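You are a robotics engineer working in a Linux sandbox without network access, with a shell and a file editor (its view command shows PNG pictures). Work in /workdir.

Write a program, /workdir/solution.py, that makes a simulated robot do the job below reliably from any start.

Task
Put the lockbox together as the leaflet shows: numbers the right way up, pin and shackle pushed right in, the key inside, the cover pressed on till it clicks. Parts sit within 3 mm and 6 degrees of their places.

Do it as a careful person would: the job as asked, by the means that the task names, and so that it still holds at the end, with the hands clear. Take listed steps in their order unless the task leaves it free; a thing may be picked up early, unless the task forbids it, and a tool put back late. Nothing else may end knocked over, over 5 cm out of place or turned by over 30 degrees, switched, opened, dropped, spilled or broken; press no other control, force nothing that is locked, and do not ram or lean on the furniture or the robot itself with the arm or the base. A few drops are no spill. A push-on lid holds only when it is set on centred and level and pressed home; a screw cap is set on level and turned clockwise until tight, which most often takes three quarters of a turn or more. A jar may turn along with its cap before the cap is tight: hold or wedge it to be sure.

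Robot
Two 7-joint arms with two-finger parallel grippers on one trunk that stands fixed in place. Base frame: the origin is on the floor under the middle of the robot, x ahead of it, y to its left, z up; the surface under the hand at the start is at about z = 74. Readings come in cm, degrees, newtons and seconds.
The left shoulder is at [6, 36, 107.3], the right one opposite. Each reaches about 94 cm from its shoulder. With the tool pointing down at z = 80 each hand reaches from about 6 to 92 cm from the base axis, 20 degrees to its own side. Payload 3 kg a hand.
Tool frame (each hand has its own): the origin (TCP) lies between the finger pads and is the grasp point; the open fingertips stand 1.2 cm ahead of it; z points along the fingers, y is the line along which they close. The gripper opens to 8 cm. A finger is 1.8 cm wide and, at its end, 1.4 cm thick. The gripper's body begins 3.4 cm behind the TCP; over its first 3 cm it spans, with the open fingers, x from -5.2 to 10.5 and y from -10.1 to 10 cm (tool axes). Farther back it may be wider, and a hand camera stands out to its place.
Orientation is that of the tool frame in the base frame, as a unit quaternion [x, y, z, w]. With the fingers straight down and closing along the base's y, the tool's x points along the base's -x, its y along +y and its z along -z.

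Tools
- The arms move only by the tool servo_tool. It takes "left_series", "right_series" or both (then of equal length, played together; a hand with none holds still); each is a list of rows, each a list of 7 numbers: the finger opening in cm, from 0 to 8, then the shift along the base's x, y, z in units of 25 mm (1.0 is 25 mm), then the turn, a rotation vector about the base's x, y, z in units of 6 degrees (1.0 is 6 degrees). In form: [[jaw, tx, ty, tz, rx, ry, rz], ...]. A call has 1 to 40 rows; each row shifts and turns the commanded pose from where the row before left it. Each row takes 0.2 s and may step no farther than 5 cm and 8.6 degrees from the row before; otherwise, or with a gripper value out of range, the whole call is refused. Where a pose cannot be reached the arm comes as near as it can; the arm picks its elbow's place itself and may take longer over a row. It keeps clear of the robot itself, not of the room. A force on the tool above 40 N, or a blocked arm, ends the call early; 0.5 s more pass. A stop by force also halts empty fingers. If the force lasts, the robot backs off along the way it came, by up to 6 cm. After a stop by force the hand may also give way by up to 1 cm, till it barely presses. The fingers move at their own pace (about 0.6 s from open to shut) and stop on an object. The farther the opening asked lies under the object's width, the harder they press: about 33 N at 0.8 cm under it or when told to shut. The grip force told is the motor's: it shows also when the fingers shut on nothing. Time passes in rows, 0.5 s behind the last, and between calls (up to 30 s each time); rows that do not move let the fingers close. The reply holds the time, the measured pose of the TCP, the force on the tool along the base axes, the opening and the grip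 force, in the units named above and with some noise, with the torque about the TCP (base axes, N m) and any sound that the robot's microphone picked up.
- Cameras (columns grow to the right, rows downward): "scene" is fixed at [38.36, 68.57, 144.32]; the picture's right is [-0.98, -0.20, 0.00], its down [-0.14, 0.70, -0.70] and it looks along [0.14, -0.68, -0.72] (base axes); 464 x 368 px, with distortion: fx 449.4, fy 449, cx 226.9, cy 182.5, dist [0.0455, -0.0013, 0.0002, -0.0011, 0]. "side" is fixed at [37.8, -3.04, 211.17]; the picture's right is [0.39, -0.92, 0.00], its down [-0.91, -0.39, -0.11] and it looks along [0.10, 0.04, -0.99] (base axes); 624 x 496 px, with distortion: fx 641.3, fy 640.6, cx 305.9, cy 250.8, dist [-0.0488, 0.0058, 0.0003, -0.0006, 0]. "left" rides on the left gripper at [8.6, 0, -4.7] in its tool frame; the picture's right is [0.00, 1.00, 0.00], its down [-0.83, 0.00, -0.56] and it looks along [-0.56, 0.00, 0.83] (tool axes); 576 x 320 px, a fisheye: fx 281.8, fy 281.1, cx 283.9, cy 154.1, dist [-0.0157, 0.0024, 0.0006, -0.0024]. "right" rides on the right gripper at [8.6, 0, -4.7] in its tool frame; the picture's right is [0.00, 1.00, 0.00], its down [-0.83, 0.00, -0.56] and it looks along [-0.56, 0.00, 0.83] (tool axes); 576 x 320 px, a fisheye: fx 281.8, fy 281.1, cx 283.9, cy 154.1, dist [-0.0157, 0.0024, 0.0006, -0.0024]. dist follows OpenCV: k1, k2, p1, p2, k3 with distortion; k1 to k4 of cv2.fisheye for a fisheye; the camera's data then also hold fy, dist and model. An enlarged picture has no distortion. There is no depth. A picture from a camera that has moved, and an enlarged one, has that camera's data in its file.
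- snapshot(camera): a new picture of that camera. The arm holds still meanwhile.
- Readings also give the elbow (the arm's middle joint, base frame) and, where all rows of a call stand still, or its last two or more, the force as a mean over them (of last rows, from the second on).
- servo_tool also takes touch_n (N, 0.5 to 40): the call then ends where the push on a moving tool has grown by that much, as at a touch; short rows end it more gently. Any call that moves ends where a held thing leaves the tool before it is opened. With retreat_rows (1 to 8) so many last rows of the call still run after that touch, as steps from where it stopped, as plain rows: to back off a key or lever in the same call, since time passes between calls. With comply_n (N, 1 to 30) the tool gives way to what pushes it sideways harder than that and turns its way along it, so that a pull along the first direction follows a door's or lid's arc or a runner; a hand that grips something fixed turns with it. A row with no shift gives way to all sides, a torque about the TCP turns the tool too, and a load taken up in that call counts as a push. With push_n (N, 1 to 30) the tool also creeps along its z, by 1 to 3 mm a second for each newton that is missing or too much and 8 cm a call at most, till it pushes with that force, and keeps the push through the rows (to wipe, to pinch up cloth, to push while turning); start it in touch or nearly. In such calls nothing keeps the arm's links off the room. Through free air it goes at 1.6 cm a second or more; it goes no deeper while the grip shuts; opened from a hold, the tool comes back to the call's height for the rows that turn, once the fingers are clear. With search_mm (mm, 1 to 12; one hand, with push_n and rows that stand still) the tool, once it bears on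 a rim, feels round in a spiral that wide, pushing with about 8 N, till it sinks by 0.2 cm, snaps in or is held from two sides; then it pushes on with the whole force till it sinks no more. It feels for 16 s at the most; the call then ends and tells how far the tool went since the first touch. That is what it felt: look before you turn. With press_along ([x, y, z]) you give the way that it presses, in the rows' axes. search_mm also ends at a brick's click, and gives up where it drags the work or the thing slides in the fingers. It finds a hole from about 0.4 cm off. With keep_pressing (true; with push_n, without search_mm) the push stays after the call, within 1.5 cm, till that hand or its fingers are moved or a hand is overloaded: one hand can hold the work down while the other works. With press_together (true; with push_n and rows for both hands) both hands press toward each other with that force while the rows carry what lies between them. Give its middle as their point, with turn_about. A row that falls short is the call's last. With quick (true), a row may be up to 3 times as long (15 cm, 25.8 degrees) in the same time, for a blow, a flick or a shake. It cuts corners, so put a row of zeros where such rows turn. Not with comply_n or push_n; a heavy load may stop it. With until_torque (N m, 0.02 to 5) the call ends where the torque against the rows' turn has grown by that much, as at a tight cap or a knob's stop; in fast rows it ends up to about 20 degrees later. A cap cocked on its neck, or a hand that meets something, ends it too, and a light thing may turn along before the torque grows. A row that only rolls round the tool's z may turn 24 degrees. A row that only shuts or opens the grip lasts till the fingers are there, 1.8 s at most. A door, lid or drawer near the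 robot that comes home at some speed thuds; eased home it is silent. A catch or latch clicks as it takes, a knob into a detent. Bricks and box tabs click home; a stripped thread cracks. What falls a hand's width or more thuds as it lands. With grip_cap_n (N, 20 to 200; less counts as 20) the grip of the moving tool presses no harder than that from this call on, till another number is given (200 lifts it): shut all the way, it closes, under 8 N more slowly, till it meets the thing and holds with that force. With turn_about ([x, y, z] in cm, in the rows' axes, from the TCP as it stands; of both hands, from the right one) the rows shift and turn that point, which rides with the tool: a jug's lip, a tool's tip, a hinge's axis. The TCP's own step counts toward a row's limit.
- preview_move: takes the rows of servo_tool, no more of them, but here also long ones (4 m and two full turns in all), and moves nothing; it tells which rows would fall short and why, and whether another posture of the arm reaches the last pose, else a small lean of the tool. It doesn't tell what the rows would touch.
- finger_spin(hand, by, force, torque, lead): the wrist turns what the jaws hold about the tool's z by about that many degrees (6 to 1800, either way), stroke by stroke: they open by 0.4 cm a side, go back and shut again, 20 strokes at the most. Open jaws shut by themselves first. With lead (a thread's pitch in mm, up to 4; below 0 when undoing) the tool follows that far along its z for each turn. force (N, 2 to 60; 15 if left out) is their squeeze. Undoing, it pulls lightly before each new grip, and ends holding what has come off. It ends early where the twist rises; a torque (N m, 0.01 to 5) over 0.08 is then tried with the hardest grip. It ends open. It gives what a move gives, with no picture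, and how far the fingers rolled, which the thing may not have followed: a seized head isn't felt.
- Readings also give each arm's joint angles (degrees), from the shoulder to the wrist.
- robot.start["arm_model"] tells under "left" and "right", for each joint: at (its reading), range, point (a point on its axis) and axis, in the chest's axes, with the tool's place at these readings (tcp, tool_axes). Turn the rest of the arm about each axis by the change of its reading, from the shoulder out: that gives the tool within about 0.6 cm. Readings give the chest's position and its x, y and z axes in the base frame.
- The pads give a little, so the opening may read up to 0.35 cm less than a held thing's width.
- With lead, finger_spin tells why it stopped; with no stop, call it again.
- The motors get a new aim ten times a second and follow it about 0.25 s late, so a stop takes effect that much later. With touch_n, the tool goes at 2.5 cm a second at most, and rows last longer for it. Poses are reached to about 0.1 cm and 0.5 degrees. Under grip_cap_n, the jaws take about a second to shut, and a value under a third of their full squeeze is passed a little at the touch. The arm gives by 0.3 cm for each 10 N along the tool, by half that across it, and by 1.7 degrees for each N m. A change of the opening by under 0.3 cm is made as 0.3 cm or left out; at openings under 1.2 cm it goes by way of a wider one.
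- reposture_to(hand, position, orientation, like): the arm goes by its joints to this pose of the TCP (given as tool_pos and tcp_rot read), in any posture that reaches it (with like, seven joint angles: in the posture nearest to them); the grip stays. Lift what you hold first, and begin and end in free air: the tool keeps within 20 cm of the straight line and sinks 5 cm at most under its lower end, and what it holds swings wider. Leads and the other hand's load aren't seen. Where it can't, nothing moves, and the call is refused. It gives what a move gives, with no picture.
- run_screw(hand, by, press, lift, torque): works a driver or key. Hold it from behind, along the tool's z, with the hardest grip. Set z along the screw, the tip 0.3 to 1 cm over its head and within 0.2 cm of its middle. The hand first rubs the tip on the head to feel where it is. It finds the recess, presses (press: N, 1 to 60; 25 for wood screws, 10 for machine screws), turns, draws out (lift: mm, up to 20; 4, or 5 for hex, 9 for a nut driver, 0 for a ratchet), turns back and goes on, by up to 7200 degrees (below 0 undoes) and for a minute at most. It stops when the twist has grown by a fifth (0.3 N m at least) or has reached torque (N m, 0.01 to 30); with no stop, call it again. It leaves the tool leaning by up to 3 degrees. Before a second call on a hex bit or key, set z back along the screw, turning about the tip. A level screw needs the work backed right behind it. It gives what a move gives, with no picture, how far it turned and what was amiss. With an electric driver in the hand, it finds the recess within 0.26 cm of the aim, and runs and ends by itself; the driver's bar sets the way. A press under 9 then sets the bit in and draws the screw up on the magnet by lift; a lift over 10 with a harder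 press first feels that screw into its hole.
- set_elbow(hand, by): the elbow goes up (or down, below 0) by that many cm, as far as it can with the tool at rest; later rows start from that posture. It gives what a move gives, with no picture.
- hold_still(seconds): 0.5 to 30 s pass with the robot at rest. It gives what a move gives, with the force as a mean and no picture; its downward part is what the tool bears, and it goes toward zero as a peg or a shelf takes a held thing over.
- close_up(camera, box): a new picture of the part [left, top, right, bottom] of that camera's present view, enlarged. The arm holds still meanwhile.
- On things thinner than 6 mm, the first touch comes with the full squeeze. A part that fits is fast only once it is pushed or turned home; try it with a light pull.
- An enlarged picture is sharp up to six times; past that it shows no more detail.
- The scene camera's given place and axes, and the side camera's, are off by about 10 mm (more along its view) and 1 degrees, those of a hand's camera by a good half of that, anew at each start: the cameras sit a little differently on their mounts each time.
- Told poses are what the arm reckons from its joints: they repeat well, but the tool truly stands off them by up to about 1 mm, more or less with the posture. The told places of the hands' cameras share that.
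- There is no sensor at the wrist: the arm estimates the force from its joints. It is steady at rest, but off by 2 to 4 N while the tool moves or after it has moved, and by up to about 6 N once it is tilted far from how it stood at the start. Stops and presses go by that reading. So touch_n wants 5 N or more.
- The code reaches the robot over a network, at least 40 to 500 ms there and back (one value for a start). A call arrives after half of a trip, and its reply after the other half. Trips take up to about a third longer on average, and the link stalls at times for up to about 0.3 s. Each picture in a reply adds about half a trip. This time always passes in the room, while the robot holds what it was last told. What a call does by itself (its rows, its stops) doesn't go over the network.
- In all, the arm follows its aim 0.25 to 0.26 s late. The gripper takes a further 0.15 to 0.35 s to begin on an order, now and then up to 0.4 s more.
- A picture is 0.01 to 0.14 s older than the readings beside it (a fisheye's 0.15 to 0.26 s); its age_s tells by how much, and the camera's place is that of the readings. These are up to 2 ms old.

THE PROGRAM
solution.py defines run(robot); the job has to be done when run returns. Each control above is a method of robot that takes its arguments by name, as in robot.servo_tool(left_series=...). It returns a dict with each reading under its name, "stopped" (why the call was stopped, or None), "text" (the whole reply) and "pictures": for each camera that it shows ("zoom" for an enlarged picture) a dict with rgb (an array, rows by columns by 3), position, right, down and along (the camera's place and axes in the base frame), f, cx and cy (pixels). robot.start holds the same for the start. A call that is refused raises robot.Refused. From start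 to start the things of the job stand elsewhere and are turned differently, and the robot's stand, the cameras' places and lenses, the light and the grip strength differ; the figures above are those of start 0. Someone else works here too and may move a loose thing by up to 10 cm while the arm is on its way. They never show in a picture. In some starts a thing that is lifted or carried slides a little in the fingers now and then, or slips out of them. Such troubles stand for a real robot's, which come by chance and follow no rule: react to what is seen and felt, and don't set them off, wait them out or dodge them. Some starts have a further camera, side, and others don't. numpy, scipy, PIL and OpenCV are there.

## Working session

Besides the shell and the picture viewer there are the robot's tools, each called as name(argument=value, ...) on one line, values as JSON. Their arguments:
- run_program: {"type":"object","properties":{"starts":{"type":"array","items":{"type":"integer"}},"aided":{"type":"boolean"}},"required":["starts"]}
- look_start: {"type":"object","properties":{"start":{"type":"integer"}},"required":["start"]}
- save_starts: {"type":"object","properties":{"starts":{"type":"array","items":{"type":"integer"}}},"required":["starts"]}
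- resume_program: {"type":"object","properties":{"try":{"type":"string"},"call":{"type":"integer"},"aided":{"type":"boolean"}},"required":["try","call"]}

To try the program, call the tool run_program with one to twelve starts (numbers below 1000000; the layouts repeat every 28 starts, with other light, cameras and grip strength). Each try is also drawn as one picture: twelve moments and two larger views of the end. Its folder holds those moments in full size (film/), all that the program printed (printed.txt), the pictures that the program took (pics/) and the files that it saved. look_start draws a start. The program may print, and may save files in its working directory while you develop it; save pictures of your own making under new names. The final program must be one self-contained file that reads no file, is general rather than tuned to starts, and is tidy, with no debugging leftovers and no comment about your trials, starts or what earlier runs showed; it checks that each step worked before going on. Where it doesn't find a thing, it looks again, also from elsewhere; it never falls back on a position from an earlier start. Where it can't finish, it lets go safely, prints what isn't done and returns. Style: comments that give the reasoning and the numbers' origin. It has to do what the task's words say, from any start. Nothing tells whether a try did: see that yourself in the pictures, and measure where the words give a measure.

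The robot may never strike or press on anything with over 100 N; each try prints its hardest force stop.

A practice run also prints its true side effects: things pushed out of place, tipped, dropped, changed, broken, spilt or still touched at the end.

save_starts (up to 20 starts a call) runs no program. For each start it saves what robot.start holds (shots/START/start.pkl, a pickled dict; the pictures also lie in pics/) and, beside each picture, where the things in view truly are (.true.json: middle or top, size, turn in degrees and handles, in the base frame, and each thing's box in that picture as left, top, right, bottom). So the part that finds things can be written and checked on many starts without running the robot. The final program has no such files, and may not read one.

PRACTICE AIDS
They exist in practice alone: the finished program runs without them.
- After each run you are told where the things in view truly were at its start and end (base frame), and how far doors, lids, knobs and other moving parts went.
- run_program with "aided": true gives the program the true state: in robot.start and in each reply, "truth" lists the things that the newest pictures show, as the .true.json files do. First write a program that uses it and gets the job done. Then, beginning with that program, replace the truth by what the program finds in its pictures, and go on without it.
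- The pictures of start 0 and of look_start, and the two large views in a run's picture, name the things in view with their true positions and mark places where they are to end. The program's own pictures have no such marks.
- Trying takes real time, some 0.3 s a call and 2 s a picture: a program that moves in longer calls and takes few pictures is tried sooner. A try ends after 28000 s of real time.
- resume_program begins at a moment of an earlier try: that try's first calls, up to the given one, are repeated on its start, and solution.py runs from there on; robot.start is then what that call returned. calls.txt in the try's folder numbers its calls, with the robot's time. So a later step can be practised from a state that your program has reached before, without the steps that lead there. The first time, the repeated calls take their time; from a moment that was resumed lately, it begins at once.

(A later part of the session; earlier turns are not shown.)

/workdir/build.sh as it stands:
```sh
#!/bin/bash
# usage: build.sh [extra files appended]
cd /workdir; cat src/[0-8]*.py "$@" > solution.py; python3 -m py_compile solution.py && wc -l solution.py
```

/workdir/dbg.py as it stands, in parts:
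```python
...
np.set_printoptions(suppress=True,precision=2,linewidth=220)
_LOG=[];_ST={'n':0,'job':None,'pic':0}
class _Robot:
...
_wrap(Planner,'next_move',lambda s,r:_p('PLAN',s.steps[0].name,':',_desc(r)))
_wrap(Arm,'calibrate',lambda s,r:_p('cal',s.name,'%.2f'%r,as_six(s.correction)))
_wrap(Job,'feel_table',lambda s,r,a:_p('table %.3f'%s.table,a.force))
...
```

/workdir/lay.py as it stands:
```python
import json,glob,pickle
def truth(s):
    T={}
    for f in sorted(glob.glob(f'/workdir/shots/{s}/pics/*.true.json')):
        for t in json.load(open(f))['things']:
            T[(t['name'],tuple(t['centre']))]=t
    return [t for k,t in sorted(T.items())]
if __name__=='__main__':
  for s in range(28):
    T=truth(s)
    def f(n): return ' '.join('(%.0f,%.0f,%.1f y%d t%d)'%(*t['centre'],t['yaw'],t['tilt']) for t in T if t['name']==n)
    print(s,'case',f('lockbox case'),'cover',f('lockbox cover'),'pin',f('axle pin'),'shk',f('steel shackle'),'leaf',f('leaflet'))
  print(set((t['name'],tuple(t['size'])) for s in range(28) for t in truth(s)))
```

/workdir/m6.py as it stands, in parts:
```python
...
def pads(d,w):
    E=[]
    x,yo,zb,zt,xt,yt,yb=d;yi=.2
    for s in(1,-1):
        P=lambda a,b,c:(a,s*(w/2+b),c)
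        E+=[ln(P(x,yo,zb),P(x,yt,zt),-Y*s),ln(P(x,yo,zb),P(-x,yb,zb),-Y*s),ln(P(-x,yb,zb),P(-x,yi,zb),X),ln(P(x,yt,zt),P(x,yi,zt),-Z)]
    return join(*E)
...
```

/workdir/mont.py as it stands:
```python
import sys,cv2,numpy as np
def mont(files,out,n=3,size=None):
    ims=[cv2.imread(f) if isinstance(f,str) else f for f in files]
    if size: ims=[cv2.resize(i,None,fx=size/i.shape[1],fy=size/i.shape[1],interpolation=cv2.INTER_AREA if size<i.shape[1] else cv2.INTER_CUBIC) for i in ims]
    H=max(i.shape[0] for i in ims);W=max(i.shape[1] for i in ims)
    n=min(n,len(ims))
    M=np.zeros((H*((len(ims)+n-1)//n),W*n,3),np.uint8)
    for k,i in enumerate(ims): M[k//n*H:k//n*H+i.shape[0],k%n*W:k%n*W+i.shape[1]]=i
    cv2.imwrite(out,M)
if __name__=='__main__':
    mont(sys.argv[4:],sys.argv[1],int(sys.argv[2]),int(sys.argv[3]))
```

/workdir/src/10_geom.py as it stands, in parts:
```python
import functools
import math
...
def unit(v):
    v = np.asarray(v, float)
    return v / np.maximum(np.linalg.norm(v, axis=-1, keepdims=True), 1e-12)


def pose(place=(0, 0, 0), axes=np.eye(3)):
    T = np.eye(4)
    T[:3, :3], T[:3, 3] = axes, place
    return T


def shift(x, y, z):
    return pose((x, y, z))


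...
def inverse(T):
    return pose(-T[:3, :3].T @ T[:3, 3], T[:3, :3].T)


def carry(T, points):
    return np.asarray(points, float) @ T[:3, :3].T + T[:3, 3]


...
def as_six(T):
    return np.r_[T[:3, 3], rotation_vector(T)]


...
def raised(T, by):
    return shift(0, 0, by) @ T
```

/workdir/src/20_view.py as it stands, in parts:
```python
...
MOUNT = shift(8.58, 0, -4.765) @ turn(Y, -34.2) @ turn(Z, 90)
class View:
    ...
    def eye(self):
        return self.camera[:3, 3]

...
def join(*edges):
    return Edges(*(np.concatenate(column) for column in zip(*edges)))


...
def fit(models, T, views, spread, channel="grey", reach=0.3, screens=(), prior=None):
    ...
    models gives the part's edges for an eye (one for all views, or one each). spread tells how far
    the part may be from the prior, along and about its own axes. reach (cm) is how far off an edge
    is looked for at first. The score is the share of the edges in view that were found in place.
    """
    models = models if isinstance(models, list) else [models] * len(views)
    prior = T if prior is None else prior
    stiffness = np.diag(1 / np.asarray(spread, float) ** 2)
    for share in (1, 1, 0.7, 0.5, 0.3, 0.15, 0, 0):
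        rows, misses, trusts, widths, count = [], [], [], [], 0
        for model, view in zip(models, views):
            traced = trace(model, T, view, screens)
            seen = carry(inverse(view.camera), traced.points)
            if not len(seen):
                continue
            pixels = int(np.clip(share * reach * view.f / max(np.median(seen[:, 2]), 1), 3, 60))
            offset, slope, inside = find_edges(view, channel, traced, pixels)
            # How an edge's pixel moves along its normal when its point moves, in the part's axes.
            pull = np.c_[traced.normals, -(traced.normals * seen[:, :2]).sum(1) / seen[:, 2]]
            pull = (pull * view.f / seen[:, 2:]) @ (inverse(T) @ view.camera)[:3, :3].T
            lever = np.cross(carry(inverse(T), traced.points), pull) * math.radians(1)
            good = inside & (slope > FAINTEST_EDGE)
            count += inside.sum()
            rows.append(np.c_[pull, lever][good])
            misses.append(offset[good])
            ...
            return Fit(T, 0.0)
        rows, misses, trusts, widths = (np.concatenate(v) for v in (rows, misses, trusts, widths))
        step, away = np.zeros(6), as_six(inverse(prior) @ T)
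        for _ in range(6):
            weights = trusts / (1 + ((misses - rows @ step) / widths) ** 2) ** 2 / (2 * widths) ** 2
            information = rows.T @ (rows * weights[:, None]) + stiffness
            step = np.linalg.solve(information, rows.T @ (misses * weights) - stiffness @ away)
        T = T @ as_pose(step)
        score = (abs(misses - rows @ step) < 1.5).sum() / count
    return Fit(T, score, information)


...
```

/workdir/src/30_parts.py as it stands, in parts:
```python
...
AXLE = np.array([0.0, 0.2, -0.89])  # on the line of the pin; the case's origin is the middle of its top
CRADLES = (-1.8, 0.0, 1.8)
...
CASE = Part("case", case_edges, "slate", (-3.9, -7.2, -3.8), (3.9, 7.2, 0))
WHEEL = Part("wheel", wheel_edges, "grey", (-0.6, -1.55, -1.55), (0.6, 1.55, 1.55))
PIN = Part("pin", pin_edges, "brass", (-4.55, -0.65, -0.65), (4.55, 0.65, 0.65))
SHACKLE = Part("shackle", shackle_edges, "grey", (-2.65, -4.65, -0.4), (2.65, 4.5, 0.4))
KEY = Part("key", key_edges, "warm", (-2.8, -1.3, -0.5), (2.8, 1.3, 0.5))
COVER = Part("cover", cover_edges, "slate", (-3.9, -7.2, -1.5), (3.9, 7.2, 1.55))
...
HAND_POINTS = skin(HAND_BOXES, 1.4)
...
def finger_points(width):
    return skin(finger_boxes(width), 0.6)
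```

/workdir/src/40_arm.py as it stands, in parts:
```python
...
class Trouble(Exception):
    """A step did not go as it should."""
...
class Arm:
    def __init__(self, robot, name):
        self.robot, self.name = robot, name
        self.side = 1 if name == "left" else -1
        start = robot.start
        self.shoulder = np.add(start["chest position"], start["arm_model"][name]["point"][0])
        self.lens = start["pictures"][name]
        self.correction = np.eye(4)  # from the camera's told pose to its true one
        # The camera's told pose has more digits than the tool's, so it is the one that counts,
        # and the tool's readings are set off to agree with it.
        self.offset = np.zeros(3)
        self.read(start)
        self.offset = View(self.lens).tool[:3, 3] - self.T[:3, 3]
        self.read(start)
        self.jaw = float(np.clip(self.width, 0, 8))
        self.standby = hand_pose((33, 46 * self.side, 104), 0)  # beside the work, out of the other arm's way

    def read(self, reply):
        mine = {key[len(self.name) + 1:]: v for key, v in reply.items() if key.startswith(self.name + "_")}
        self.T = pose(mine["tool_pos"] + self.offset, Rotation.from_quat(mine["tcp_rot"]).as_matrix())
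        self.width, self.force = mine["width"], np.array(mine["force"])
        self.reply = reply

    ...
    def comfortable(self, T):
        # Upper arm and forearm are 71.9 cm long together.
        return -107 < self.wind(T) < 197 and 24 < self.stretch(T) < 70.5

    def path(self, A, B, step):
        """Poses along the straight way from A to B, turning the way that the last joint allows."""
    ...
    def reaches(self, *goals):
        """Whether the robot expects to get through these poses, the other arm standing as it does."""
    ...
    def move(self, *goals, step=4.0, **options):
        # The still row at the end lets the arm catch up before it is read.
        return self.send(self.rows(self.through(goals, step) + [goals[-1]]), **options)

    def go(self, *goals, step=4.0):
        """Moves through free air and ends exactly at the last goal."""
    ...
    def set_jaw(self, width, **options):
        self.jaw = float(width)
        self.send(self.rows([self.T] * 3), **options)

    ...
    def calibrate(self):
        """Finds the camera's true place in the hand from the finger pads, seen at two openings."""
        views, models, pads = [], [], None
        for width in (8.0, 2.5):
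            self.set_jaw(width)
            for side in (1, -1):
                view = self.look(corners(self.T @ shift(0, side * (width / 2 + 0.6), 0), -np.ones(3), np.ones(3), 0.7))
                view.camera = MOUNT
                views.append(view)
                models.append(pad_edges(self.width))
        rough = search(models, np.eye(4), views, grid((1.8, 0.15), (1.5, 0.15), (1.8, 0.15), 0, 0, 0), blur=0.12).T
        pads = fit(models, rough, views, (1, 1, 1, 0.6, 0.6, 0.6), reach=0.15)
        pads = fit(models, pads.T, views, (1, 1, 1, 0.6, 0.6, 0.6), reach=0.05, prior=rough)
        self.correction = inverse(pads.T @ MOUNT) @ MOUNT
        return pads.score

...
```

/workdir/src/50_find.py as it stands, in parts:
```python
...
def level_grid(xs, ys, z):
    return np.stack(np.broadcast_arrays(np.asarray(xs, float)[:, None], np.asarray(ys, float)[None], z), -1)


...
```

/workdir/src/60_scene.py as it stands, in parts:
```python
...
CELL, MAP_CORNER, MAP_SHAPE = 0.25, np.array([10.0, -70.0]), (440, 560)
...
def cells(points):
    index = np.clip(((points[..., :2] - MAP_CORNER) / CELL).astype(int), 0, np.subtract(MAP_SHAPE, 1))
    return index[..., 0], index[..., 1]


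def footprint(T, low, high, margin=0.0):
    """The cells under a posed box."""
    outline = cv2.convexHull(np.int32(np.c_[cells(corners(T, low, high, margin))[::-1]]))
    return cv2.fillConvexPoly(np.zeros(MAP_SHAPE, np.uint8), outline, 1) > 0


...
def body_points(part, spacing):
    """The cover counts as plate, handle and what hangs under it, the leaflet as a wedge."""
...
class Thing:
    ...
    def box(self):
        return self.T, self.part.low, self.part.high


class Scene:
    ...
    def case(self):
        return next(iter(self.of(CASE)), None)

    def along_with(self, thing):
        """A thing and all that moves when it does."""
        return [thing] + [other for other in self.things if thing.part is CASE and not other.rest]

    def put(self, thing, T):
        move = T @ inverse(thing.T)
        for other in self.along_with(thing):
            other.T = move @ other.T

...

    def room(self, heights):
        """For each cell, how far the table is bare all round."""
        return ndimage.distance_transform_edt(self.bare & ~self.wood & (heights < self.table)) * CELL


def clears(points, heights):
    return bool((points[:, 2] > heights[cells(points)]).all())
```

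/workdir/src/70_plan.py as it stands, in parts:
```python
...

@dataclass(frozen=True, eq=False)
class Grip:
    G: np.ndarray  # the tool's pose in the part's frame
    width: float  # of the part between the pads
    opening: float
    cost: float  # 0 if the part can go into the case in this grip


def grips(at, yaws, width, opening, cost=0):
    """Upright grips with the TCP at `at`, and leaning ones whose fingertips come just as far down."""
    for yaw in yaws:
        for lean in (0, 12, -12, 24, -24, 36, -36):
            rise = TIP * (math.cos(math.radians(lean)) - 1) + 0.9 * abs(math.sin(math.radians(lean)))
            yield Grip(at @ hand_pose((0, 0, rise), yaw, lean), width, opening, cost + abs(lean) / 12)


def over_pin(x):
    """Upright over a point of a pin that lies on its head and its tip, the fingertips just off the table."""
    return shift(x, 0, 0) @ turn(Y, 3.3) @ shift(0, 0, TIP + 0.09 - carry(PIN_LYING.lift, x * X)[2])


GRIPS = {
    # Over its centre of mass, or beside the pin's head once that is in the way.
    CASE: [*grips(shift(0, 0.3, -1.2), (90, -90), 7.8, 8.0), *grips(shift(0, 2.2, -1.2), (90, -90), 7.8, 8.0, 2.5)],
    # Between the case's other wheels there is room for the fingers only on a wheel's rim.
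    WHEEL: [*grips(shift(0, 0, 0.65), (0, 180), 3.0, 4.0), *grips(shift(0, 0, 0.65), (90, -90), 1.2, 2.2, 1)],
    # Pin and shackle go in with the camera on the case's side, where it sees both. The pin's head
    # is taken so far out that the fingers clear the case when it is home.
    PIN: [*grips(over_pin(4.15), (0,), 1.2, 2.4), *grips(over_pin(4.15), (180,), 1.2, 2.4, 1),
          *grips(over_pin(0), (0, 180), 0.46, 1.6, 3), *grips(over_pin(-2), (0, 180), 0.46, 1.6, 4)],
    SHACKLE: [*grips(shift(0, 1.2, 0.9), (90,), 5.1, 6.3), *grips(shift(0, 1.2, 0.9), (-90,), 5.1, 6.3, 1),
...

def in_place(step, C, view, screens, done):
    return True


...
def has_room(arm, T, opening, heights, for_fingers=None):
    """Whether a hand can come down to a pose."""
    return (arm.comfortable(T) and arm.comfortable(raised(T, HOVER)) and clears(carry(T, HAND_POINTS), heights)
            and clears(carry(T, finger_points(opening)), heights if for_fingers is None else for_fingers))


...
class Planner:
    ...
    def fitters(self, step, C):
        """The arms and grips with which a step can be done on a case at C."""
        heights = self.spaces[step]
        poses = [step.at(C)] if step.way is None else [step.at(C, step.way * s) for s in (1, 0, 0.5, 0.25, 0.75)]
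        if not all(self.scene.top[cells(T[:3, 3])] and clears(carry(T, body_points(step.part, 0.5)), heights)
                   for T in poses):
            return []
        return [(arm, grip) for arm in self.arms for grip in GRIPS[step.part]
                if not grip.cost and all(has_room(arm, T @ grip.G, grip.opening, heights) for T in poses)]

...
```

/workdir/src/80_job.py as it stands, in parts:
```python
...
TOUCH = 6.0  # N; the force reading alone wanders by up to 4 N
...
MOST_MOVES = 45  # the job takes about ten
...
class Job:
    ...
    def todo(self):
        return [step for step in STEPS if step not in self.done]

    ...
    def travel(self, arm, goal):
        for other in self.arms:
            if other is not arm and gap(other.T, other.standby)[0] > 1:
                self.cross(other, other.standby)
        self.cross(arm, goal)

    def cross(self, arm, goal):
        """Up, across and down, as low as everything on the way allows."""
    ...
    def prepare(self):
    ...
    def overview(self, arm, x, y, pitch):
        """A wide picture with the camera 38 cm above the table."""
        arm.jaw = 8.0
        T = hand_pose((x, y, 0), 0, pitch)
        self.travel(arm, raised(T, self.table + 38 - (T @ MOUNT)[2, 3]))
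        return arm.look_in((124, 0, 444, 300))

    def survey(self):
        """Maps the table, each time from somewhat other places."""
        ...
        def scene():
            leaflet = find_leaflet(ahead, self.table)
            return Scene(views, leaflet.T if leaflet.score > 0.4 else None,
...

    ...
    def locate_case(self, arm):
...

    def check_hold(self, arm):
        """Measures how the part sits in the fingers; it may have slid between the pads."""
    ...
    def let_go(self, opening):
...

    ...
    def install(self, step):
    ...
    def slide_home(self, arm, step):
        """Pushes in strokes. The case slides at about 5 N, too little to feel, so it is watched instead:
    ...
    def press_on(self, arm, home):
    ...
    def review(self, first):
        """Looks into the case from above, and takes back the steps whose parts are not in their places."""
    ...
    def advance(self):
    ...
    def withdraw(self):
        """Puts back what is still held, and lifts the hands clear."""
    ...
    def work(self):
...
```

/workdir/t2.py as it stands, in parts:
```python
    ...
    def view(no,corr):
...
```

```bash
cd /workdir; cat src/80_job.py; cat t2.py dev.py
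```

```text
# ---------------------------------------------------------------------------
# The job
# ---------------------------------------------------------------------------

TABLE = 74.0  # about; it is felt before anything is measured
TOUCH = 6.0  # N; the force reading alone wanders by up to 4 N
SEEN = 0.45  # least share of a part's edges that a close look has to find
MOST_MOVES = 45  # the job takes about ten
# Where a tip is tried, sideways and upward of its hole; a hole takes it from 0.15 cm off.
POKES = ((0, 0), (0, 0.18), (0, -0.18), (0.18, 0), (-0.18, 0), (0, 0.35), (0, -0.35))


class Job:
    def __init__(self, robot):
        self.arms = [Arm(robot, "left"), Arm(robot, "right")]
        self.table, self.felt = TABLE, False
        self.scene, self.surveys = None, 0
        self.done = []  # steps that were seen to have worked
        self.doubted = []  # places at which a close look didn't find what an overview had shown
        self.mishaps = []  # arms and their poses at which something went wrong
        self.move, self.G = None, None  # what is in a hand, and how

    def todo(self):
        return [step for step in STEPS if step not in self.done]

    # --- getting about

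    def travel(self, arm, goal):
        for other in self.arms:
            if other is not arm and gap(other.T, other.standby)[0] > 1:
                self.cross(other, other.standby)
        self.cross(arm, goal)

    def cross(self, arm, goal):
        """Up, across and down, as low as everything on the way allows."""
        points, carried = np.r_[HAND_POINTS, finger_points(arm.jaw)], []
        if self.move and self.move.arm is arm:
            carried = self.scene.along_with(self.move.thing)
            self.scene.put(self.move.thing, arm.T @ inverse(self.G))
            points = np.r_[points, *(carry(inverse(arm.T) @ t.T, body_points(t.part, 1.0)) for t in carried)]
        heights = self.scene.heights(carried, 1.0) if self.scene else np.full(MAP_SHAPE, self.table)
        for level in (5.5, 9, 16, 29):
            A, B = (raised(T, max(0, self.table + level - carry(T, points)[:, 2].min())) for T in (arm.T, goal))
            # Nearer to the robot there is room to turn, away from the leaflet.
            for way in ([A, B], [A, *(shift(50 - T[0, 3], 0, 0) @ T for T in (A, B)), B]):
                if (all(clears(carry(T, points), heights) for a, b in zip(way, way[1:]) for T in arm.path(a, b, 2.0))
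                        and arm.reaches(*way, goal)):
                    return arm.go(*way, goal, step=2.0 if carried else 4.0)
        self.mishaps.append((arm, goal))
        raise Trouble(f"the {arm.name} hand finds no way")

    def lower(self, arm, goal, slack, step=0.3):
        """Comes down to a pose, feeling its way; it may be stopped so far above it."""
        stopped = arm.move(goal, step=step, touch_n=TOUCH)
        if arm.T[2, 3] - goal[2, 3] > slack:
            self.mishaps.append((arm, goal))
            raise Trouble(f"the {arm.name} hand was stopped on its way down ({stopped})")

    # --- surveying

    def prepare(self):
        for arm in self.arms:
            self.cross(arm, arm.standby)
        for arm in self.arms:
            # The pads need a plain background, and another place gives them another one.
            for place in (arm.standby, shift(8, -12 * arm.side, -4) @ arm.standby):
                self.travel(arm, place)
                if arm.calibrate() > 0.5:
                    break

    def overview(self, arm, x, y, pitch):
        """A wide picture with the camera 38 cm above the table."""
        arm.jaw = 8.0
        T = hand_pose((x, y, 0), 0, pitch)
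        self.travel(arm, raised(T, self.table + 38 - (T @ MOUNT)[2, 3]))
        return arm.look_in((124, 0, 444, 300))

    def survey(self):
        """Maps the table, each time from somewhat other places."""
        left, right = self.arms
        aside = (0, 5, -5)[self.surveys % 3]
        self.surveys += 1
        views = [self.overview(left, 36, 28 + aside, 30), self.overview(left, 58, 28 + aside, 15),
                 self.overview(left, 58, aside, 15), self.overview(left, 36, aside, 30)]
        ahead = self.overview(left, 34, aside, -20)
        views += [self.overview(right, 36, aside - 28, 30), self.overview(right, 58, aside - 28, 15)]

        def scene():
            leaflet = find_leaflet(ahead, self.table)
            return Scene(views, leaflet.T if leaflet.score > 0.4 else None,
                         find_near_edge(views[3], self.table), self.table)

        self.scene = scene()
        if not self.felt:
            self.feel_table(right)
            self.scene = scene()
        self.scene.find([CASE_STANDING], 1, self.doubted)
        if self.scene.case:
            for step in self.done:
                self.scene.add(Thing(step.part, None, step.at(self.scene.case.T)))
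            for part, rests in RESTS.items():
                self.scene.find(rests, sum(step.part is part for step in self.todo()), self.doubted)

    def feel_table(self, arm):
        room = self.scene.room(self.scene.heights())
        spots = level_grid(range(36, 60), range(-30, 5), self.table).reshape(-1, 3)
        T = hand_pose(spots[room[cells(spots)].argmax()] + TIP * Z, 0)
        arm.jaw = 2.0
        self.travel(arm, raised(T, 4))
        if arm.move(raised(T, -4), step=0.3, touch_n=TOUCH):
            self.table = arm.T[2, 3] - TIP
        self.felt = True
        arm.go(raised(arm.T, HOVER))

    # --- measuring

    def locate(self, arm, thing, radius, screens=()):
        """Measures a thing from where the hand is. Someone may have moved it since it was last seen."""
        view, screens = arm.look(corners(*thing.box(), radius + 0.4)), [*arm.fingers(), *screens]
        if thing.part is COVER:
            found = measure_cover(thing.T, [view], screens)
        else:
            found = measure(thing.rest.looks, self.scene.on_table(thing.T, thing.rest), view, radius,
                            radius * (16 if thing.part is WHEEL else 7), screens)
        if found.score < SEEN:
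            self.doubted.append(thing.T[:2, 3])
            raise Trouble(f"the {thing.part.name} isn't where it was seen")
        if not thing.read:
            thing.read = True
            found = found if digits_upright(view, found.T) > 0 else Fit(found.T @ turn(Z, 180), found.score)
        self.scene.put(thing, found.T)

    def locate_case(self, arm):
        part = self.move.thing.part
        held = arm.T @ inverse(self.G), part.low, (*part.high[:2], 0.35) if part is COVER else part.high
        self.locate(arm, self.scene.case, 0.75, [held])
        return self.scene.case.T

    def check_hold(self, arm):
        """Measures how the part sits in the fingers; it may have slid between the pads."""
        part, grip = self.move.thing.part, self.move.grip
        if abs(arm.width - grip.width) > 0.3:
            raise Trouble(f"the {part.name} has slipped")
        view = arm.look(corners(arm.T @ inverse(self.G), part.low, part.high, 1.0))
        found = measure_held(part, arm.T @ inverse(self.G), view, arm.fingers())
        if found.score < SEEN:
            raise Trouble(f"the {part.name} isn't in the fingers as it was taken")
        self.G = inverse(found.T) @ arm.T
        distance, angle = gap(self.G, grip.G)
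        if distance > 0.9 or angle > 9:
            raise Trouble(f"the {part.name} has slid far in the fingers")
        # One camera judges the height of a thin part less well than the table did that it was taken from.
        ends = corners(np.eye(4), part.low, part.high)
        if part in (PIN, SHACKLE) and abs(carry(inverse(self.G), ends) - carry(inverse(grip.G), ends)).max() < 0.22:
            self.G = grip.G

    # --- taking and setting down

    def approach(self, move):
        hover = raised(move.thing.T @ move.grip.G, HOVER)
        move.arm.jaw = move.grip.opening
        distance, angle = gap(move.arm.T, hover)
        if distance > 1.5 or angle > 10 or abs(move.arm.width - move.arm.jaw) > 0.2 or not move.thing.read:
            self.travel(move.arm, hover)
            self.locate(move.arm, move.thing, 1.05)

    def take(self, move):
        arm, thing, grip = move.arm, move.thing, move.grip
        self.approach(move)
        # A last look with the fingertips just above the part, where the camera errs least.
        arm.go(raised(thing.T @ grip.G, 3.2), step=2.0)
        self.locate(arm, thing, 0.3)
        goal = thing.T @ grip.G
        arm.go(raised(goal, 3.1), step=0.5)
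        self.lower(arm, goal, 0.25, 0.4)
        arm.set_jaw(0)
        if abs(arm.width - grip.width) > 0.3:
            self.mishaps.append((arm, goal))
            arm.set_jaw(grip.opening)
            raise Trouble(f"the fingers didn't close on the {thing.part.name} as they should")
        # The pads centre the part, but its height in them is what the hand had reached.
        self.G = inverse(thing.T) @ raised(goal, arm.T[2, 3] - goal[2, 3])
        self.move, self.origin = move._replace(grip=replace(grip, G=self.G)), thing.T
        arm.go(raised(arm.T, 2.5), step=0.7)

    def set_down(self, place):
        arm, thing = self.move.arm, self.move.thing
        self.travel(arm, raised(place @ self.G, 5))
        self.lower(arm, raised(place @ self.G, -0.3 if thing.part is COVER else -0.05), 0.8)
        self.scene.put(thing, place)
        self.let_go(self.move.grip.opening)

    def let_go(self, opening):
        arm = self.move.arm
        arm.set_jaw(opening)
        self.move = None
        arm.go(raised(arm.T, 3.2), step=0.6)

    # --- the steps

    def install(self, step):
        arm, thing = self.move.arm, self.move.thing
        if step.way is not None:
            self.push_in(arm, step)
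        else:
            C = self.line_up(arm, step)
            arm.go(raised(step.at(C) @ self.G, 3.3), step=1.5)
            if step.part is WHEEL:
                self.lower(arm, raised(step.at(C) @ self.G, 0.05), 0.3)
                self.let_go(3.3)  # the compartment leaves the fingers no more room
            elif step.part is KEY:
                # The fingers don't fit into the pocket, so the key falls its last 1.4 cm.
                self.lower(arm, raised(step.at(C) @ self.G, 1.45), 0.3)
                self.let_go(3.2)
            else:
                self.press_on(arm, step.at(C) @ self.G)
        thing.rest, thing.T = None, step.at(self.scene.case.T)
        self.done.append(step)
        self.review(arm)
        if step not in self.done:
            raise Trouble(f"the {step.name} isn't in its place")

    def line_up(self, arm, step):
        """Measures part and case from one pose, so that the camera's errors mostly cancel."""
        self.travel(arm, step.at(self.scene.case.T, step.station) @ self.G)
        self.check_hold(arm)
        return self.locate_case(arm)

    def push_in(self, arm, step):
        for sideways, up in POKES:
            C = self.line_up(arm, step)
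            off = sideways * np.cross(Z, unit(step.way)) + up * Z
            start = step.at(C, step.way + off) @ self.G
            arm.go(raised(start, step.station[2]), raised(start, 2.5), step=2.0)
            self.lower(arm, start, 0.3, 0.5)
            arm.go(start, step=0.3)
            if self.slide_home(arm, step):
                return self.let_go(self.move.grip.opening)
            out = C[:3, :3] @ unit(step.way)
            arm.go(pose(out * ((start - arm.T)[:3, 3] @ out + 0.3)) @ arm.T, step=0.4)
        raise Trouble(f"the {step.name} doesn't go in")

    def slide_home(self, arm, step):
        """Pushes in strokes. The case slides at about 5 N, too little to feel, so it is watched instead:
        it has to stay put until the part is home, and then go along with it."""
        case = self.scene.case
        out = case.T[:3, :3] @ unit(step.way)

        def depth():
            return (arm.T @ inverse(self.G) - step.at(case.T))[:3, 3] @ out

        for stroke in (1.7, 2.2, 2.2, 3, 3):
            last = depth() < stroke
            before, stroke = depth(), depth() + 0.4 if last else stroke
            arm.move(pose(-out * stroke) @ arm.T, step=0.2, touch_n=15)
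            view = arm.look(corners(*case.box(), 1.0))
            slid = measure_slide(CASE, case.T, view, -out, np.arange(-0.3, stroke + 0.3, 0.05), arm.fingers())
            if slid.score < 0.3:
                return False
            self.scene.put(case, slid.T)
            if last or depth() > before - stroke + 0.5:
                return depth() < 0.25
        return False

    def press_on(self, arm, home):
        self.lower(arm, raised(home, 0.2), 0.25)
        # The catches take at about 18 N; the robot stops by itself at 40 N.
        for force in (22, 10):
            arm.move(raised(arm.T, -1.3), step=0.1, touch_n=force)
            if "snap" in arm.reply["text"]:
                arm.move(raised(arm.T, 0.1), step=0.1)
                return self.let_go(self.move.grip.opening)
        raise Trouble("the cover doesn't click")

    def review(self, first):
        """Looks into the case from above, and takes back the steps whose parts are not in their places."""
        case = self.scene.case
        poses = [(arm, arm.aimed(carry(case.T, Y), 21, yaw_of(case.T) + yaw, pitch))
                 for arm in sorted(self.arms, key=lambda arm: arm is not first)
                 for pitch in (28, 14, 0) for yaw in (0, 180, 90, -90)]
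        heights = self.scene.heights(margin=1.0)
        arm, T = next(((arm, T) for arm, T in poses if has_room(arm, T, 8.0, heights)), poses[0])
        arm.jaw = 8.0
        self.travel(arm, T)
        view = arm.look(corners(case.T, (-4.5, -8, 0), (6, 13.5, 0)))
        self.done = [step for step in self.done if in_place(step, case.T, view, arm.fingers(), self.done)]

    # --- all of it

    def advance(self):
        step = self.todo()[0]
        if not self.scene.case or not self.scene.of(step.part):
            return self.look_for(step)
        move = Planner(self.arms, self.scene, self.todo(), self.mishaps).next_move()
        if not move:
            raise Trouble(f"there is no way to get at the {step.name}")
        if not move.thing.read:
            return self.approach(move)
        self.take(move)
        if move.place is None:
            return self.install(step)
        self.set_down(move.place)
        move.thing.rest = ON_TABLE[move.thing.part]

    def look_for(self, step):
        """Looks again from elsewhere, and then under the cover."""
        self.survey()
        if self.scene.case and not self.scene.of(step.part):
            for cover in self.scene.of(COVER):
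                move = Planner(self.arms, self.scene, self.todo(), self.mishaps).aside(cover)
                if move:
                    self.take(move)
                    self.set_down(move.place)
                    self.survey()

    def withdraw(self):
        """Puts back what is still held, and lifts the hands clear."""
        if self.move and self.move.arm.width > 0.2:
            try:
                self.set_down(self.origin)
            except Trouble:
                if self.move:
                    self.let_go(self.move.grip.opening)
        self.move = None
        for arm in self.arms:
            arm.move(raised(arm.T, max(0.0, self.table + 10 - arm.T[2, 3])), step=0.8)

    def work(self):
        self.prepare()
        fresh = False
        for _ in range(MOST_MOVES):
            try:
                if not fresh:
                    self.survey()
                    fresh = True
                if not self.todo():
                    break
                self.advance()
            except Trouble as trouble:
                print(f"{trouble}; looking again")
                fresh = False
                self.withdraw()
        for arm in self.arms:
            self.cross(arm, arm.standby)


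def run(robot):
    job = Job(robot)
    job.work()
    print("not done: " + ", ".join(step.name for step in job.todo()) if job.todo() else "the lockbox is together")
from dev import *
def logs(run):
    L=pickle.load(open(f'runs/{run}/log.pkl','rb'));P=sorted(glob.glob(f'runs/{run}/pics/*_zoom.json'),key=lambda f:int(f.split('/')[-1].split('_')[0]))
    def view(no,corr):
        f=P[no-1];p=json.load(open(f));p['rgb']=cv2.imread(f[:-4]+'png')[:,:,::-1].copy();return View(p,corr)
    return L,view
if __name__=='__main__':
  L,view=logs('029_start13');print(len(glob.glob('runs/029_start13/pics/*_zoom.json')))
  e=[e for e in L if e['kind']=='review'][0];v=view(e['no'],e['corr']);C=e['C']
  ims=[]
  xs=np.arange(-4.5,4.5,.0125);ys=np.arange(-4.5,4.5,.0125)
  for z in(-1.5,-2.7):
    P=carry(C,level_grid(xs,ys,z));px=v.project(P).astype(np.float32);im=np.clip(cv2.remap(v.rgb,px[...,0],px[...,1],cv2.INTER_CUBIC)*2.,0,255).astype(np.uint8)[:,:,::-1].copy()
    for k in range(-4,5): im[int((k+4.5)/.0125),::6]=(0,255,255);im[::6,int((k+4.5)/.0125)]=(0,255,255)
    ims.append(im)
  e=[e for e in L if e['call']==116][0];v=view(e['no'],e['corr']);C=e['out']
  im=cv2.resize(np.clip(v.rgb*3.,0,255).astype(np.uint8)[150:438,144:432,::-1],None,fx=2.5,fy=2.5,interpolation=cv2.INTER_CUBIC)
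  for x in(-.9,.9,2.7):
    for z in(-1.5,-2.7):
      for y in(-.8,1.2):
        q=(v.project(carry(C,(x,y,z)))-(144,150))*2.5;cv2.circle(im,tuple(np.int32(q)),3,(0,0,255) if z>-2 else (0,255,0),-1)
  mont(ims+[im],'v/m.png',3,640)
import glob,pickle,sys,cv2,numpy as np
np.set_printoptions(suppress=True,linewidth=200,precision=3)
for _f in sorted(glob.glob('/workdir/src/[0-8]*.py')): exec(compile(open(_f).read(),_f,'exec'))
from mont import mont
from lay import truth
def draw(view,items,gain=1.0,screens=()):
    im=np.clip(view.rgb[:,:,::-1].astype(float)*gain,0,255).astype(np.uint8).copy()
    for k,(model,T) in enumerate(items):
        for q in trace(model,T,view,screens).pixels:
            if abs(q).max()<5000: cv2.circle(im,tuple(np.round(q*16).astype(int)),10,[(0,0,255),(0,255,0),(255,255,0),(255,0,255)][k%4],-1,cv2.LINE_AA,4)
    return im
def load(run):
    log,things=pickle.load(open(f'/workdir/runs/{run}/log.pkl','rb'))
    out=[]
    for n,p,w,h in log:
        p=dict(p);p['rgb']=cv2.imdecode(p['rgb'],1);out.append((n,p,w,h))
    return out,things
from scipy.optimize import least_squares
def tru(t,z=None):
    c=np.array(t['centre'],float)
    if z is not None:c[2]=z
    return pose(c)@turn(Z,t['yaw'])
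def dimfit(make,d0,groups,spread,channel='grey',reaches=(8,5,3,3),dw=None,verbose=True,screens=()):
    """make(d,k)->model for view k ; groups: list of [T,views]; refines d and T"""
    d=np.array(d0,float);dw=np.ones(len(d))*2 if dw is None else np.array(dw,float);spread=np.array(spread,float)
    T0=[g[0] for g in groups]
    for r in reaches:
        n=len(d);H=np.diag(dw**2)*1.0;b=-H@(d-d0);parts=[];allm=[]
        for gi,g in enumerate(groups):
            T,views=g[:2];J=[];M=[];W=[]
            for v in views:
                t=trace(make(d,v),T,v,());o,sl,ins=find_edges(v,channel,t,r);ok=ins&(sl>.012)
                cols=[]
                for k in range(n+6):
                    e=np.zeros(n+6);e[k]=1e-4
                    ed=make(d+e[:n],v)(carry(inverse(T),v.eye))
                    if len(ed.points)!=len(t.points): cols.append(np.zeros(len(o)));continue
                    cols.append(((v.project(carry(T@as_pose(e[n:]),ed.points))-t.pixels)*t.normals).sum(1)/1e-4)
                J.append(np.array(cols).T[ok]);M.append(o[ok]);W.append(np.minimum(sl[ok]/.036,1))
            J=np.concatenate(J);M=np.concatenate(M);W=np.concatenate(W)/(1+(M/(r/3))**2)**2/4
            A=J.T@(J*W[:,None]);c=J.T@(M*W);S=np.diag(1/spread**2);A[n:,n:]+=S;c[n:]-=S@as_six(inverse(T0[gi])@T)
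            K=A[:n,n:]@np.linalg.inv(A[n:,n:]);H+=A[:n,:n]-K@A[n:,:n];b+=c[:n]-K@c[n:];parts.append((A,c));allm.append(M)
        dd=np.linalg.solve(H,b);d=d+dd
        for g,(A,c) in zip(groups,parts): g[0]=g[0]@as_pose(np.linalg.solve(A[n:,n:],c[n:]-A[n:,:n]@dd))
        if verbose: print(r,'d',d,'med',np.median(abs(np.concatenate(allm))).round(2))
    return d
RUNS=['009_start0','009_start1']+['010_start%d'%i for i in range(2,14)]
def groups(name,runs=RUNS):
    cal=pickle.load(open('/workdir/v/cal.pkl','rb'));out=[]
    for r in runs:
        log,th=load(r)
        for t in th:
            if t['name']!=name: continue
            C=np.array(t['centre']);vs=[]
            for n,p,w,h in log:
                if n==name:
                    v=View(p,cal[r,h]);v.run=r
                    if np.linalg.norm(carry(inverse(v.told),C)[:2])<2.5: vs.append(v)
            if vs: out.append([tru(t),vs,t,r])
    return out
def crop(im,view,T,rad):
    c=view.project(T[:3,3]);r=rad*view.f/np.linalg.norm(view.eye-T[:3,3]);k=200/r
    return cv2.warpAffine(im,np.array([[k,0,200-k*c[0]],[0,k,200-k*c[1]]]),(400,400),flags=cv2.INTER_CUBIC)
import json
def pic(run,n,corr=np.eye(4)):
    p=json.load(open(f'/workdir/runs/{run}/pics/{n}_zoom.json'));p['rgb']=cv2.imread(f'/workdir/runs/{run}/pics/{n}_zoom.png')[:,:,::-1].copy();return View(p,corr)
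```

View /workdir/start0/pics/000_scene.png

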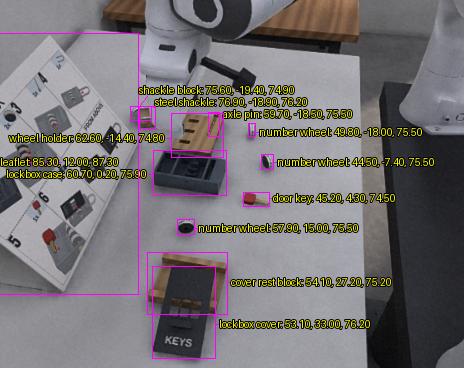

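```bash
cd /workdir; cp -r src /tmp/src_029; python3 - <<'E'
import re
def sub(f,a,b,n=1):
    s=open(f).read();assert s.count(a)>=1,(f,a);open(f,'w').write(s.replace(a,b) if n==0 else s.replace(a,b,n))
f='src/70_plan.py'
s=open(f).read()
i=s.index('@dataclass(frozen=True, eq=False)\nclass Step');j=s.index('def in_place')
s=s[:i]+'''@dataclass(frozen=True, eq=False)
class Step:
    name: str
    part: Part
    home: np.ndarray  # the part's pose in the finished case
    over: tuple  # from there to where it passes clear over the case
    feelers: tuple  # if it is stopped, it is tried this far off, in turn: about as far as its place takes it from
    way: np.ndarray = None  # from home to where a part that is pushed in from the side starts

    def at(self, C, offset=(0, 0, 0)):
        return C @ pose(offset) @ self.home

    def station(self, C, G):
        """Where the part is held while it and the case are measured, the camera over the case.
        A part that goes in from above is then beside the case, and stands out against the table."""
        if self.way is not None:
            return self.at(C, self.over)
        beside = -np.sign(G[0, 0]) * (CASE.high[0] + self.part.high[0] + 1.1)
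        return self.at(C, self.over + (beside - self.home[0, 3]) * X)


# In the leaflet's order. Pin and shackle start with their tips 0.5 cm before the wall.
STEPS = [*(Step(f"wheel {k + 1}", WHEEL, pose(AXLE + x * X), (0, 0, 3.9), (0.18 * X,)) for k, x in enumerate(CRADLES)),
         Step("pin", PIN, pose(AXLE + 0.85 * X), (4, 0, 7), (0.18 * Z, 0.18 * Y, 0.35 * Z), 8.1 * X),
         Step("shackle", SHACKLE, shift(0, 8.36, -1.82), (0, 1, 8), (0.18 * Z, 0.18 * X, 0.35 * Z), 4.0 * Y),
         Step("key", KEY, shift(0, -5.1, -1.25), (0, 0, 3.2), ()),
         Step("cover", COVER, np.eye(4), (0, 0, 3.3), (0.12 * X, 0.12 * Y))]


'''+s[j:]
open(f,'w').write(s)
sub(f,'''        return [(arm, grip) for arm in self.arms for grip in GRIPS[step.part]
                if not grip.cost and all(has_room(arm, T @ grip.G, grip.opening, heights) for T in poses)]''',
'''        return [(arm, grip) for arm in self.arms for grip in GRIPS[step.part] if not grip.cost
                and all(has_room(arm, T @ grip.G, grip.opening, heights) for T in [*poses, step.station(C, grip.G)])]''')

f='src/80_job.py'
sub(f,'''# Where a tip is tried, sideways and upward of its hole; a hole takes it from 0.15 cm off.
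POKES = ((0, 0), (0, 0.18), (0, -0.18), (0.18, 0), (-0.18, 0), (0, 0.35), (0, -0.35))
''','')
s=open(f).read()
i=s.index('    def cross(self');j=s.index('    # --- surveying')
s=s[:i]+'''    def cross(self, arm, goal):
        """Up, across and down, as low as everything on the way allows."""
        points, carried = np.r_[HAND_POINTS, finger_points(arm.jaw)], []
        if self.move and self.move.arm is arm:
            carried = self.scene.along_with(self.move.thing)
            self.scene.put(self.move.thing, arm.T @ inverse(self.G))
            points = np.r_[points, *(carry(inverse(arm.T) @ t.T, body_points(t.part, 1.0)) for t in carried)]
        heights = self.scene.heights(carried, 1.0) if self.scene else np.full(MAP_SHAPE, self.table)
        for bends in self.routes(arm, goal, carried):
            # The lowest level clears the case, wherever someone may have pushed it.
            for level in (4.5, 6, 9, 16, 29):
                way = [raised(T, max(0, self.table + level - carry(T, points)[:, 2].min()))
                       for T in (arm.T, *bends, goal)]
                if all(clears(carry(T, points), heights) for a, b in zip(way, way[1:]) for T in arm.path(a, b, 2.0)):
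                    if arm.reaches(*way, goal):
                        return arm.go(*way, goal, step=2.0 if carried else 4.0)
                    break
        self.mishaps.append((arm, goal))
        raise Trouble(f"the {arm.name} hand finds no way")

    def routes(self, arm, goal, carried):
        """Lists of poses to go by. A load keeps over bare table where it can: it does no harm there if it falls."""
        if carried:
            start, end = (T @ inverse(self.G) for T in (arm.T, goal))
            for spot, share in self.scene.detours(carried, start[:3, 3], end[:3, 3]):
                poses = arm.path(arm.T, goal, 1.0)
                T = poses[min(int(share * len(poses)), len(poses) - 1)]
                T = shift(*(spot - (T @ inverse(self.G))[:3, 3])[:2], 0) @ T
                if arm.comfortable(T):
                    yield [T]
        yield []
        # In the middle of its reach an arm has room to turn, away from the leaflet and from the trunk.
        for x in (50, 42):
            yield [shift(x - T[0, 3], 0, 0) @ T for T in (arm.T, goal)]
            yield [shift(x - T[0, 3], 20 * arm.side - T[1, 3], 0) @ T for T in (arm.T, goal)]

    def lower(self, arm, goal, slack, step=0.3):
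        """Comes down to a pose, feeling its way, and tells whether it got to within slack of it."""
        stopped = arm.move(goal, step=step, touch_n=TOUCH)
        if self.move and arm.width < self.move.grip.width - 0.3:
            raise Trouble(f"the {self.move.thing.part.name} has slipped ({stopped})")
        return arm.T[2, 3] - goal[2, 3] < slack

'''+s[j:]
i=s.index('    def install(self');j=s.index('    def slide_home')
s=s[:i]+'''    def install(self, step):
        arm, thing = self.move.arm, self.move.thing
        for off in [np.zeros(3), *(sign * feeler for feeler in step.feelers for sign in (1, -1))]:
            # Part and case are measured from one pose, so that the camera's errors mostly cancel.
            self.travel(arm, step.station(self.scene.case.T, self.G) @ self.G)
            self.check_hold(arm)
            C = self.locate_case(arm) @ pose(off)
            if self.put_in(arm, step, C) if step.way is None else self.push_in(arm, step, C):
                break
        else:
            raise Trouble(f"the {step.name} doesn't go in")
        thing.rest, thing.T = None, step.at(self.scene.case.T)
        self.done.append(step)
        self.review(arm)
        if step not in self.done:
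            raise Trouble(f"the {step.name} isn't in its place")

    def put_in(self, arm, step, C):
        home, over = step.at(C) @ self.G, step.at(C, step.over) @ self.G
        arm.go(over, step=1.5)
        if step.part is WHEEL:
            # The compartment leaves the fingers no room to open wider.
            placed, opening = self.lower(arm, raised(home, 0.05), 0.3), 3.3
        elif step.part is KEY:
            # The fingers don't fit into the pocket, so the key falls its last 1.4 cm.
            placed, opening = self.lower(arm, raised(home, 1.45), 0.3), 3.2
        else:
            placed, opening = self.lower(arm, raised(home, 0.2), 0.25) and self.press_on(arm), 3.0
        if placed:
            self.let_go(opening)
        else:
            arm.go(over, step=0.6)
        return placed

    def push_in(self, arm, step, C):
        start = step.at(C, step.way) @ self.G
        arm.go(raised(start, step.over[2]), raised(start, 2.5), step=2.0)
        if not self.lower(arm, start, 0.3, 0.5):
            return False
        arm.go(start, step=0.3)
        if self.slide_home(arm, step):
            self.let_go(self.move.grip.opening)
            return True
        out = C[:3, :3] @ unit(step.way)
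        arm.go(pose(out * ((start - arm.T)[:3, 3] @ out + 0.3)) @ arm.T, step=0.4)
        return False

'''+s[j:]
i=s.index('    def press_on(self');j=s.index('    def review')
s=s[:i]+'''    def press_on(self, arm):
        # The catches take at about 18 N; the robot stops by itself at 40 N.
        for force in (22, 10):
            arm.move(raised(arm.T, -1.3), step=0.1, touch_n=force)
            if "snap" in arm.reply["text"]:
                arm.move(raised(arm.T, 0.1), step=0.1)
                return True
        return False

'''+s[j:]
open(f,'w').write(s)
sub(f,'''        self.lower(arm, goal, 0.25, 0.4)
        arm.set_jaw(0)
        if abs''','''        if not self.lower(arm, goal, 0.25, 0.4):
            self.mishaps.append((arm, goal))
            raise Trouble(f"the fingers were stopped on their way to the {thing.part.name}")
        arm.set_jaw(grip.width - 1 if grip.width > 1.5 else 0)  # 0.8 cm under its width gives the full squeeze
        if abs''')
sub(f,'''        self.lower(arm, raised(place @ self.G, -0.3 if thing.part is COVER else -0.05), 0.8)
''','''        if not self.lower(arm, raised(place @ self.G, -0.3 if thing.part is COVER else -0.05), 0.8):
            raise Trouble(f"something is in the way of the {thing.part.name}")
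''')
sub(f,'ahead = self.overview(left, 34, aside, -20)','ahead = self.overview(left, 38, 5, -20)')
sub(f,'''        self.travel(arm, raised(T, 4))
        if arm.move(raised(T, -4), step=0.3, touch_n=TOUCH):''','''        self.travel(arm, raised(T, 3))
        if arm.move(raised(T, -3), step=0.12, touch_n=TOUCH):''')
s=open(f).read()
i=s.index('    def work(self')
s=s[:i]+'''    def work(self):
        fresh = False
        for _ in range(MOST_MOVES):
            try:
                if not fresh:
                    self.prepare()
                    self.survey()
                    fresh = True
                if not self.todo():
                    break
                self.advance()
            except Trouble as trouble:
                print(f"{trouble}; looking again")
                fresh = False
                self.withdraw()
        for arm in self.arms:
            with contextlib.suppress(Trouble):
                self.cross(arm, arm.standby)


def run(robot):
    job = Job(robot)
    job.work()
    print("not done: " + ", ".join(step.name for step in job.todo()) if job.todo() else "the lockbox is together")
'''
s=s.replace('''        for arm in self.arms:
            self.cross(arm, arm.standby)
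        for arm in self.arms:
            # The pads need a plain background, and another place gives them another one.
            for place in (arm.standby, shift(8, -12 * arm.side, -4) @ arm.standby):
                self.travel(arm, place)
                if arm.calibrate() > 0.5:
                    break
''','''        for arm in self.arms:
            # The pads need a plain background, and another place gives them another one.
            for place in (arm.standby, shift(8, -12 * arm.side, -4) @ arm.standby):
                if arm.calibration < 0.5:
                    self.travel(arm, place)
                    arm.calibrate()
''')
open(f,'w').write(s)
sub('src/10_geom.py','import functools','import contextlib\nimport functools')
f='src/40_arm.py'
sub(f,'''        self.correction = inverse(pads.T @ MOUNT) @ MOUNT
        return pads.score''','''        if pads.score > self.calibration:
            self.correction, self.calibration = inverse(pads.T @ MOUNT) @ MOUNT, pads.score''')
sub(f,'''  # from the camera's told pose to its true one
''','''  # from the camera's told pose to its true one
        self.calibration = 0.0  # the score of the fit that gave it
''')
sub(f,'views, models, pads = [], [], None','views, models = [], []')
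sub('dbg.py',"'%.2f'%r,as_six(s.correction)","'%.2f'%s.calibration,as_six(s.correction)")
sub('dbg.py',"_LOG=[];","MOST_MOVES=26\n_LOG=[];")
f='src/60_scene.py'
sub(f,'''    def room(self, heights):''','''    def detours(self, carried, start, end):
        """Spots by way of which a load passes over fewer things than on the straight way, the best first,
        each with the share of the way that lies before it."""
        radius = np.linalg.norm(carried[0].part.high[:2]) + 1.5
        risk = np.float32(~self.top | (self.heights(carried, radius) > self.table))
        if self.case not in carried:
            risk += 3 * footprint(*self.case.box(), radius)  # what falls into the case is the hardest to get back
        spots = np.r_[[(start + end) / 2], level_grid(range(30, 72, 3), range(-39, 40, 3), start[2]).reshape(-1, 3)]
        shares = np.linspace(0, 1, 40)[:, None, None]
        lengths = np.array([np.linalg.norm((spots - point)[:, :2], axis=1) for point in (start, end)])
        risks = np.array([risk[cells(point + shares * (spots - point))].mean(0) for point in (start, end)])
        cost = (lengths * (1 + 5 * risks)).sum(0)
        return [(spots[k], lengths[0, k] / lengths[:, k].sum()) for k in np.argsort(cost)[:4] if cost[k] < cost[0] - 3]

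    def room(self, heights):''')
f='src/20_view.py'
sub(f,'''        rows, misses, trusts, widths, count = [], [], [], [], 0''','''        rows, misses, trusts, widths, count, near = [], [], [], [], 0, 1.5''')
sub(f,'''            pixels = int(np.clip(share * reach * view.f / max(np.median(seen[:, 2]), 1), 3, 60))
''','''            scale = view.f / max(np.median(seen[:, 2]), 1)
            near = max(near, 0.035 * scale)  # the shapes are known to about a third of a millimetre
            pixels = int(np.clip(share * reach * scale, max(3, 0.035 * scale + 1), 60))
''')
sub(f,'< 1.5).sum() / count','< near).sum() / count')
E
grep -n "def heights" -A14 src/60_scene.py | head -5; ./build.sh dbg.py
```

```text
148:    def heights(self, without=(), margin=0.25, unpropped=None):
149-        """How high everything stands, widened by a margin, were some things and one's support away."""
150-        wood = self.wood
151-        if unpropped and unpropped.rest in (COVER_LYING, PIN_IN_GROOVE, SHACKLE_ON_BLOCK):
152-            # The pin's head stands out over the holder's edge; the other two lie on top of their blocks.
1776 solution.py
```

```bash
cd /workdir; python3 - <<'E'
f='src/60_scene.py';s=open(f).read()
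s=s.replace("risk = np.float32(~self.top | (self.heights(carried, radius) > self.table))","risk = np.float32(ndimage.distance_transform_edt(self.top & (self.heights(carried) < self.table)) * CELL < radius)")
open(f,'w').write(s)
E
./build.sh dbg.py
```

```text
1776 solution.py
```

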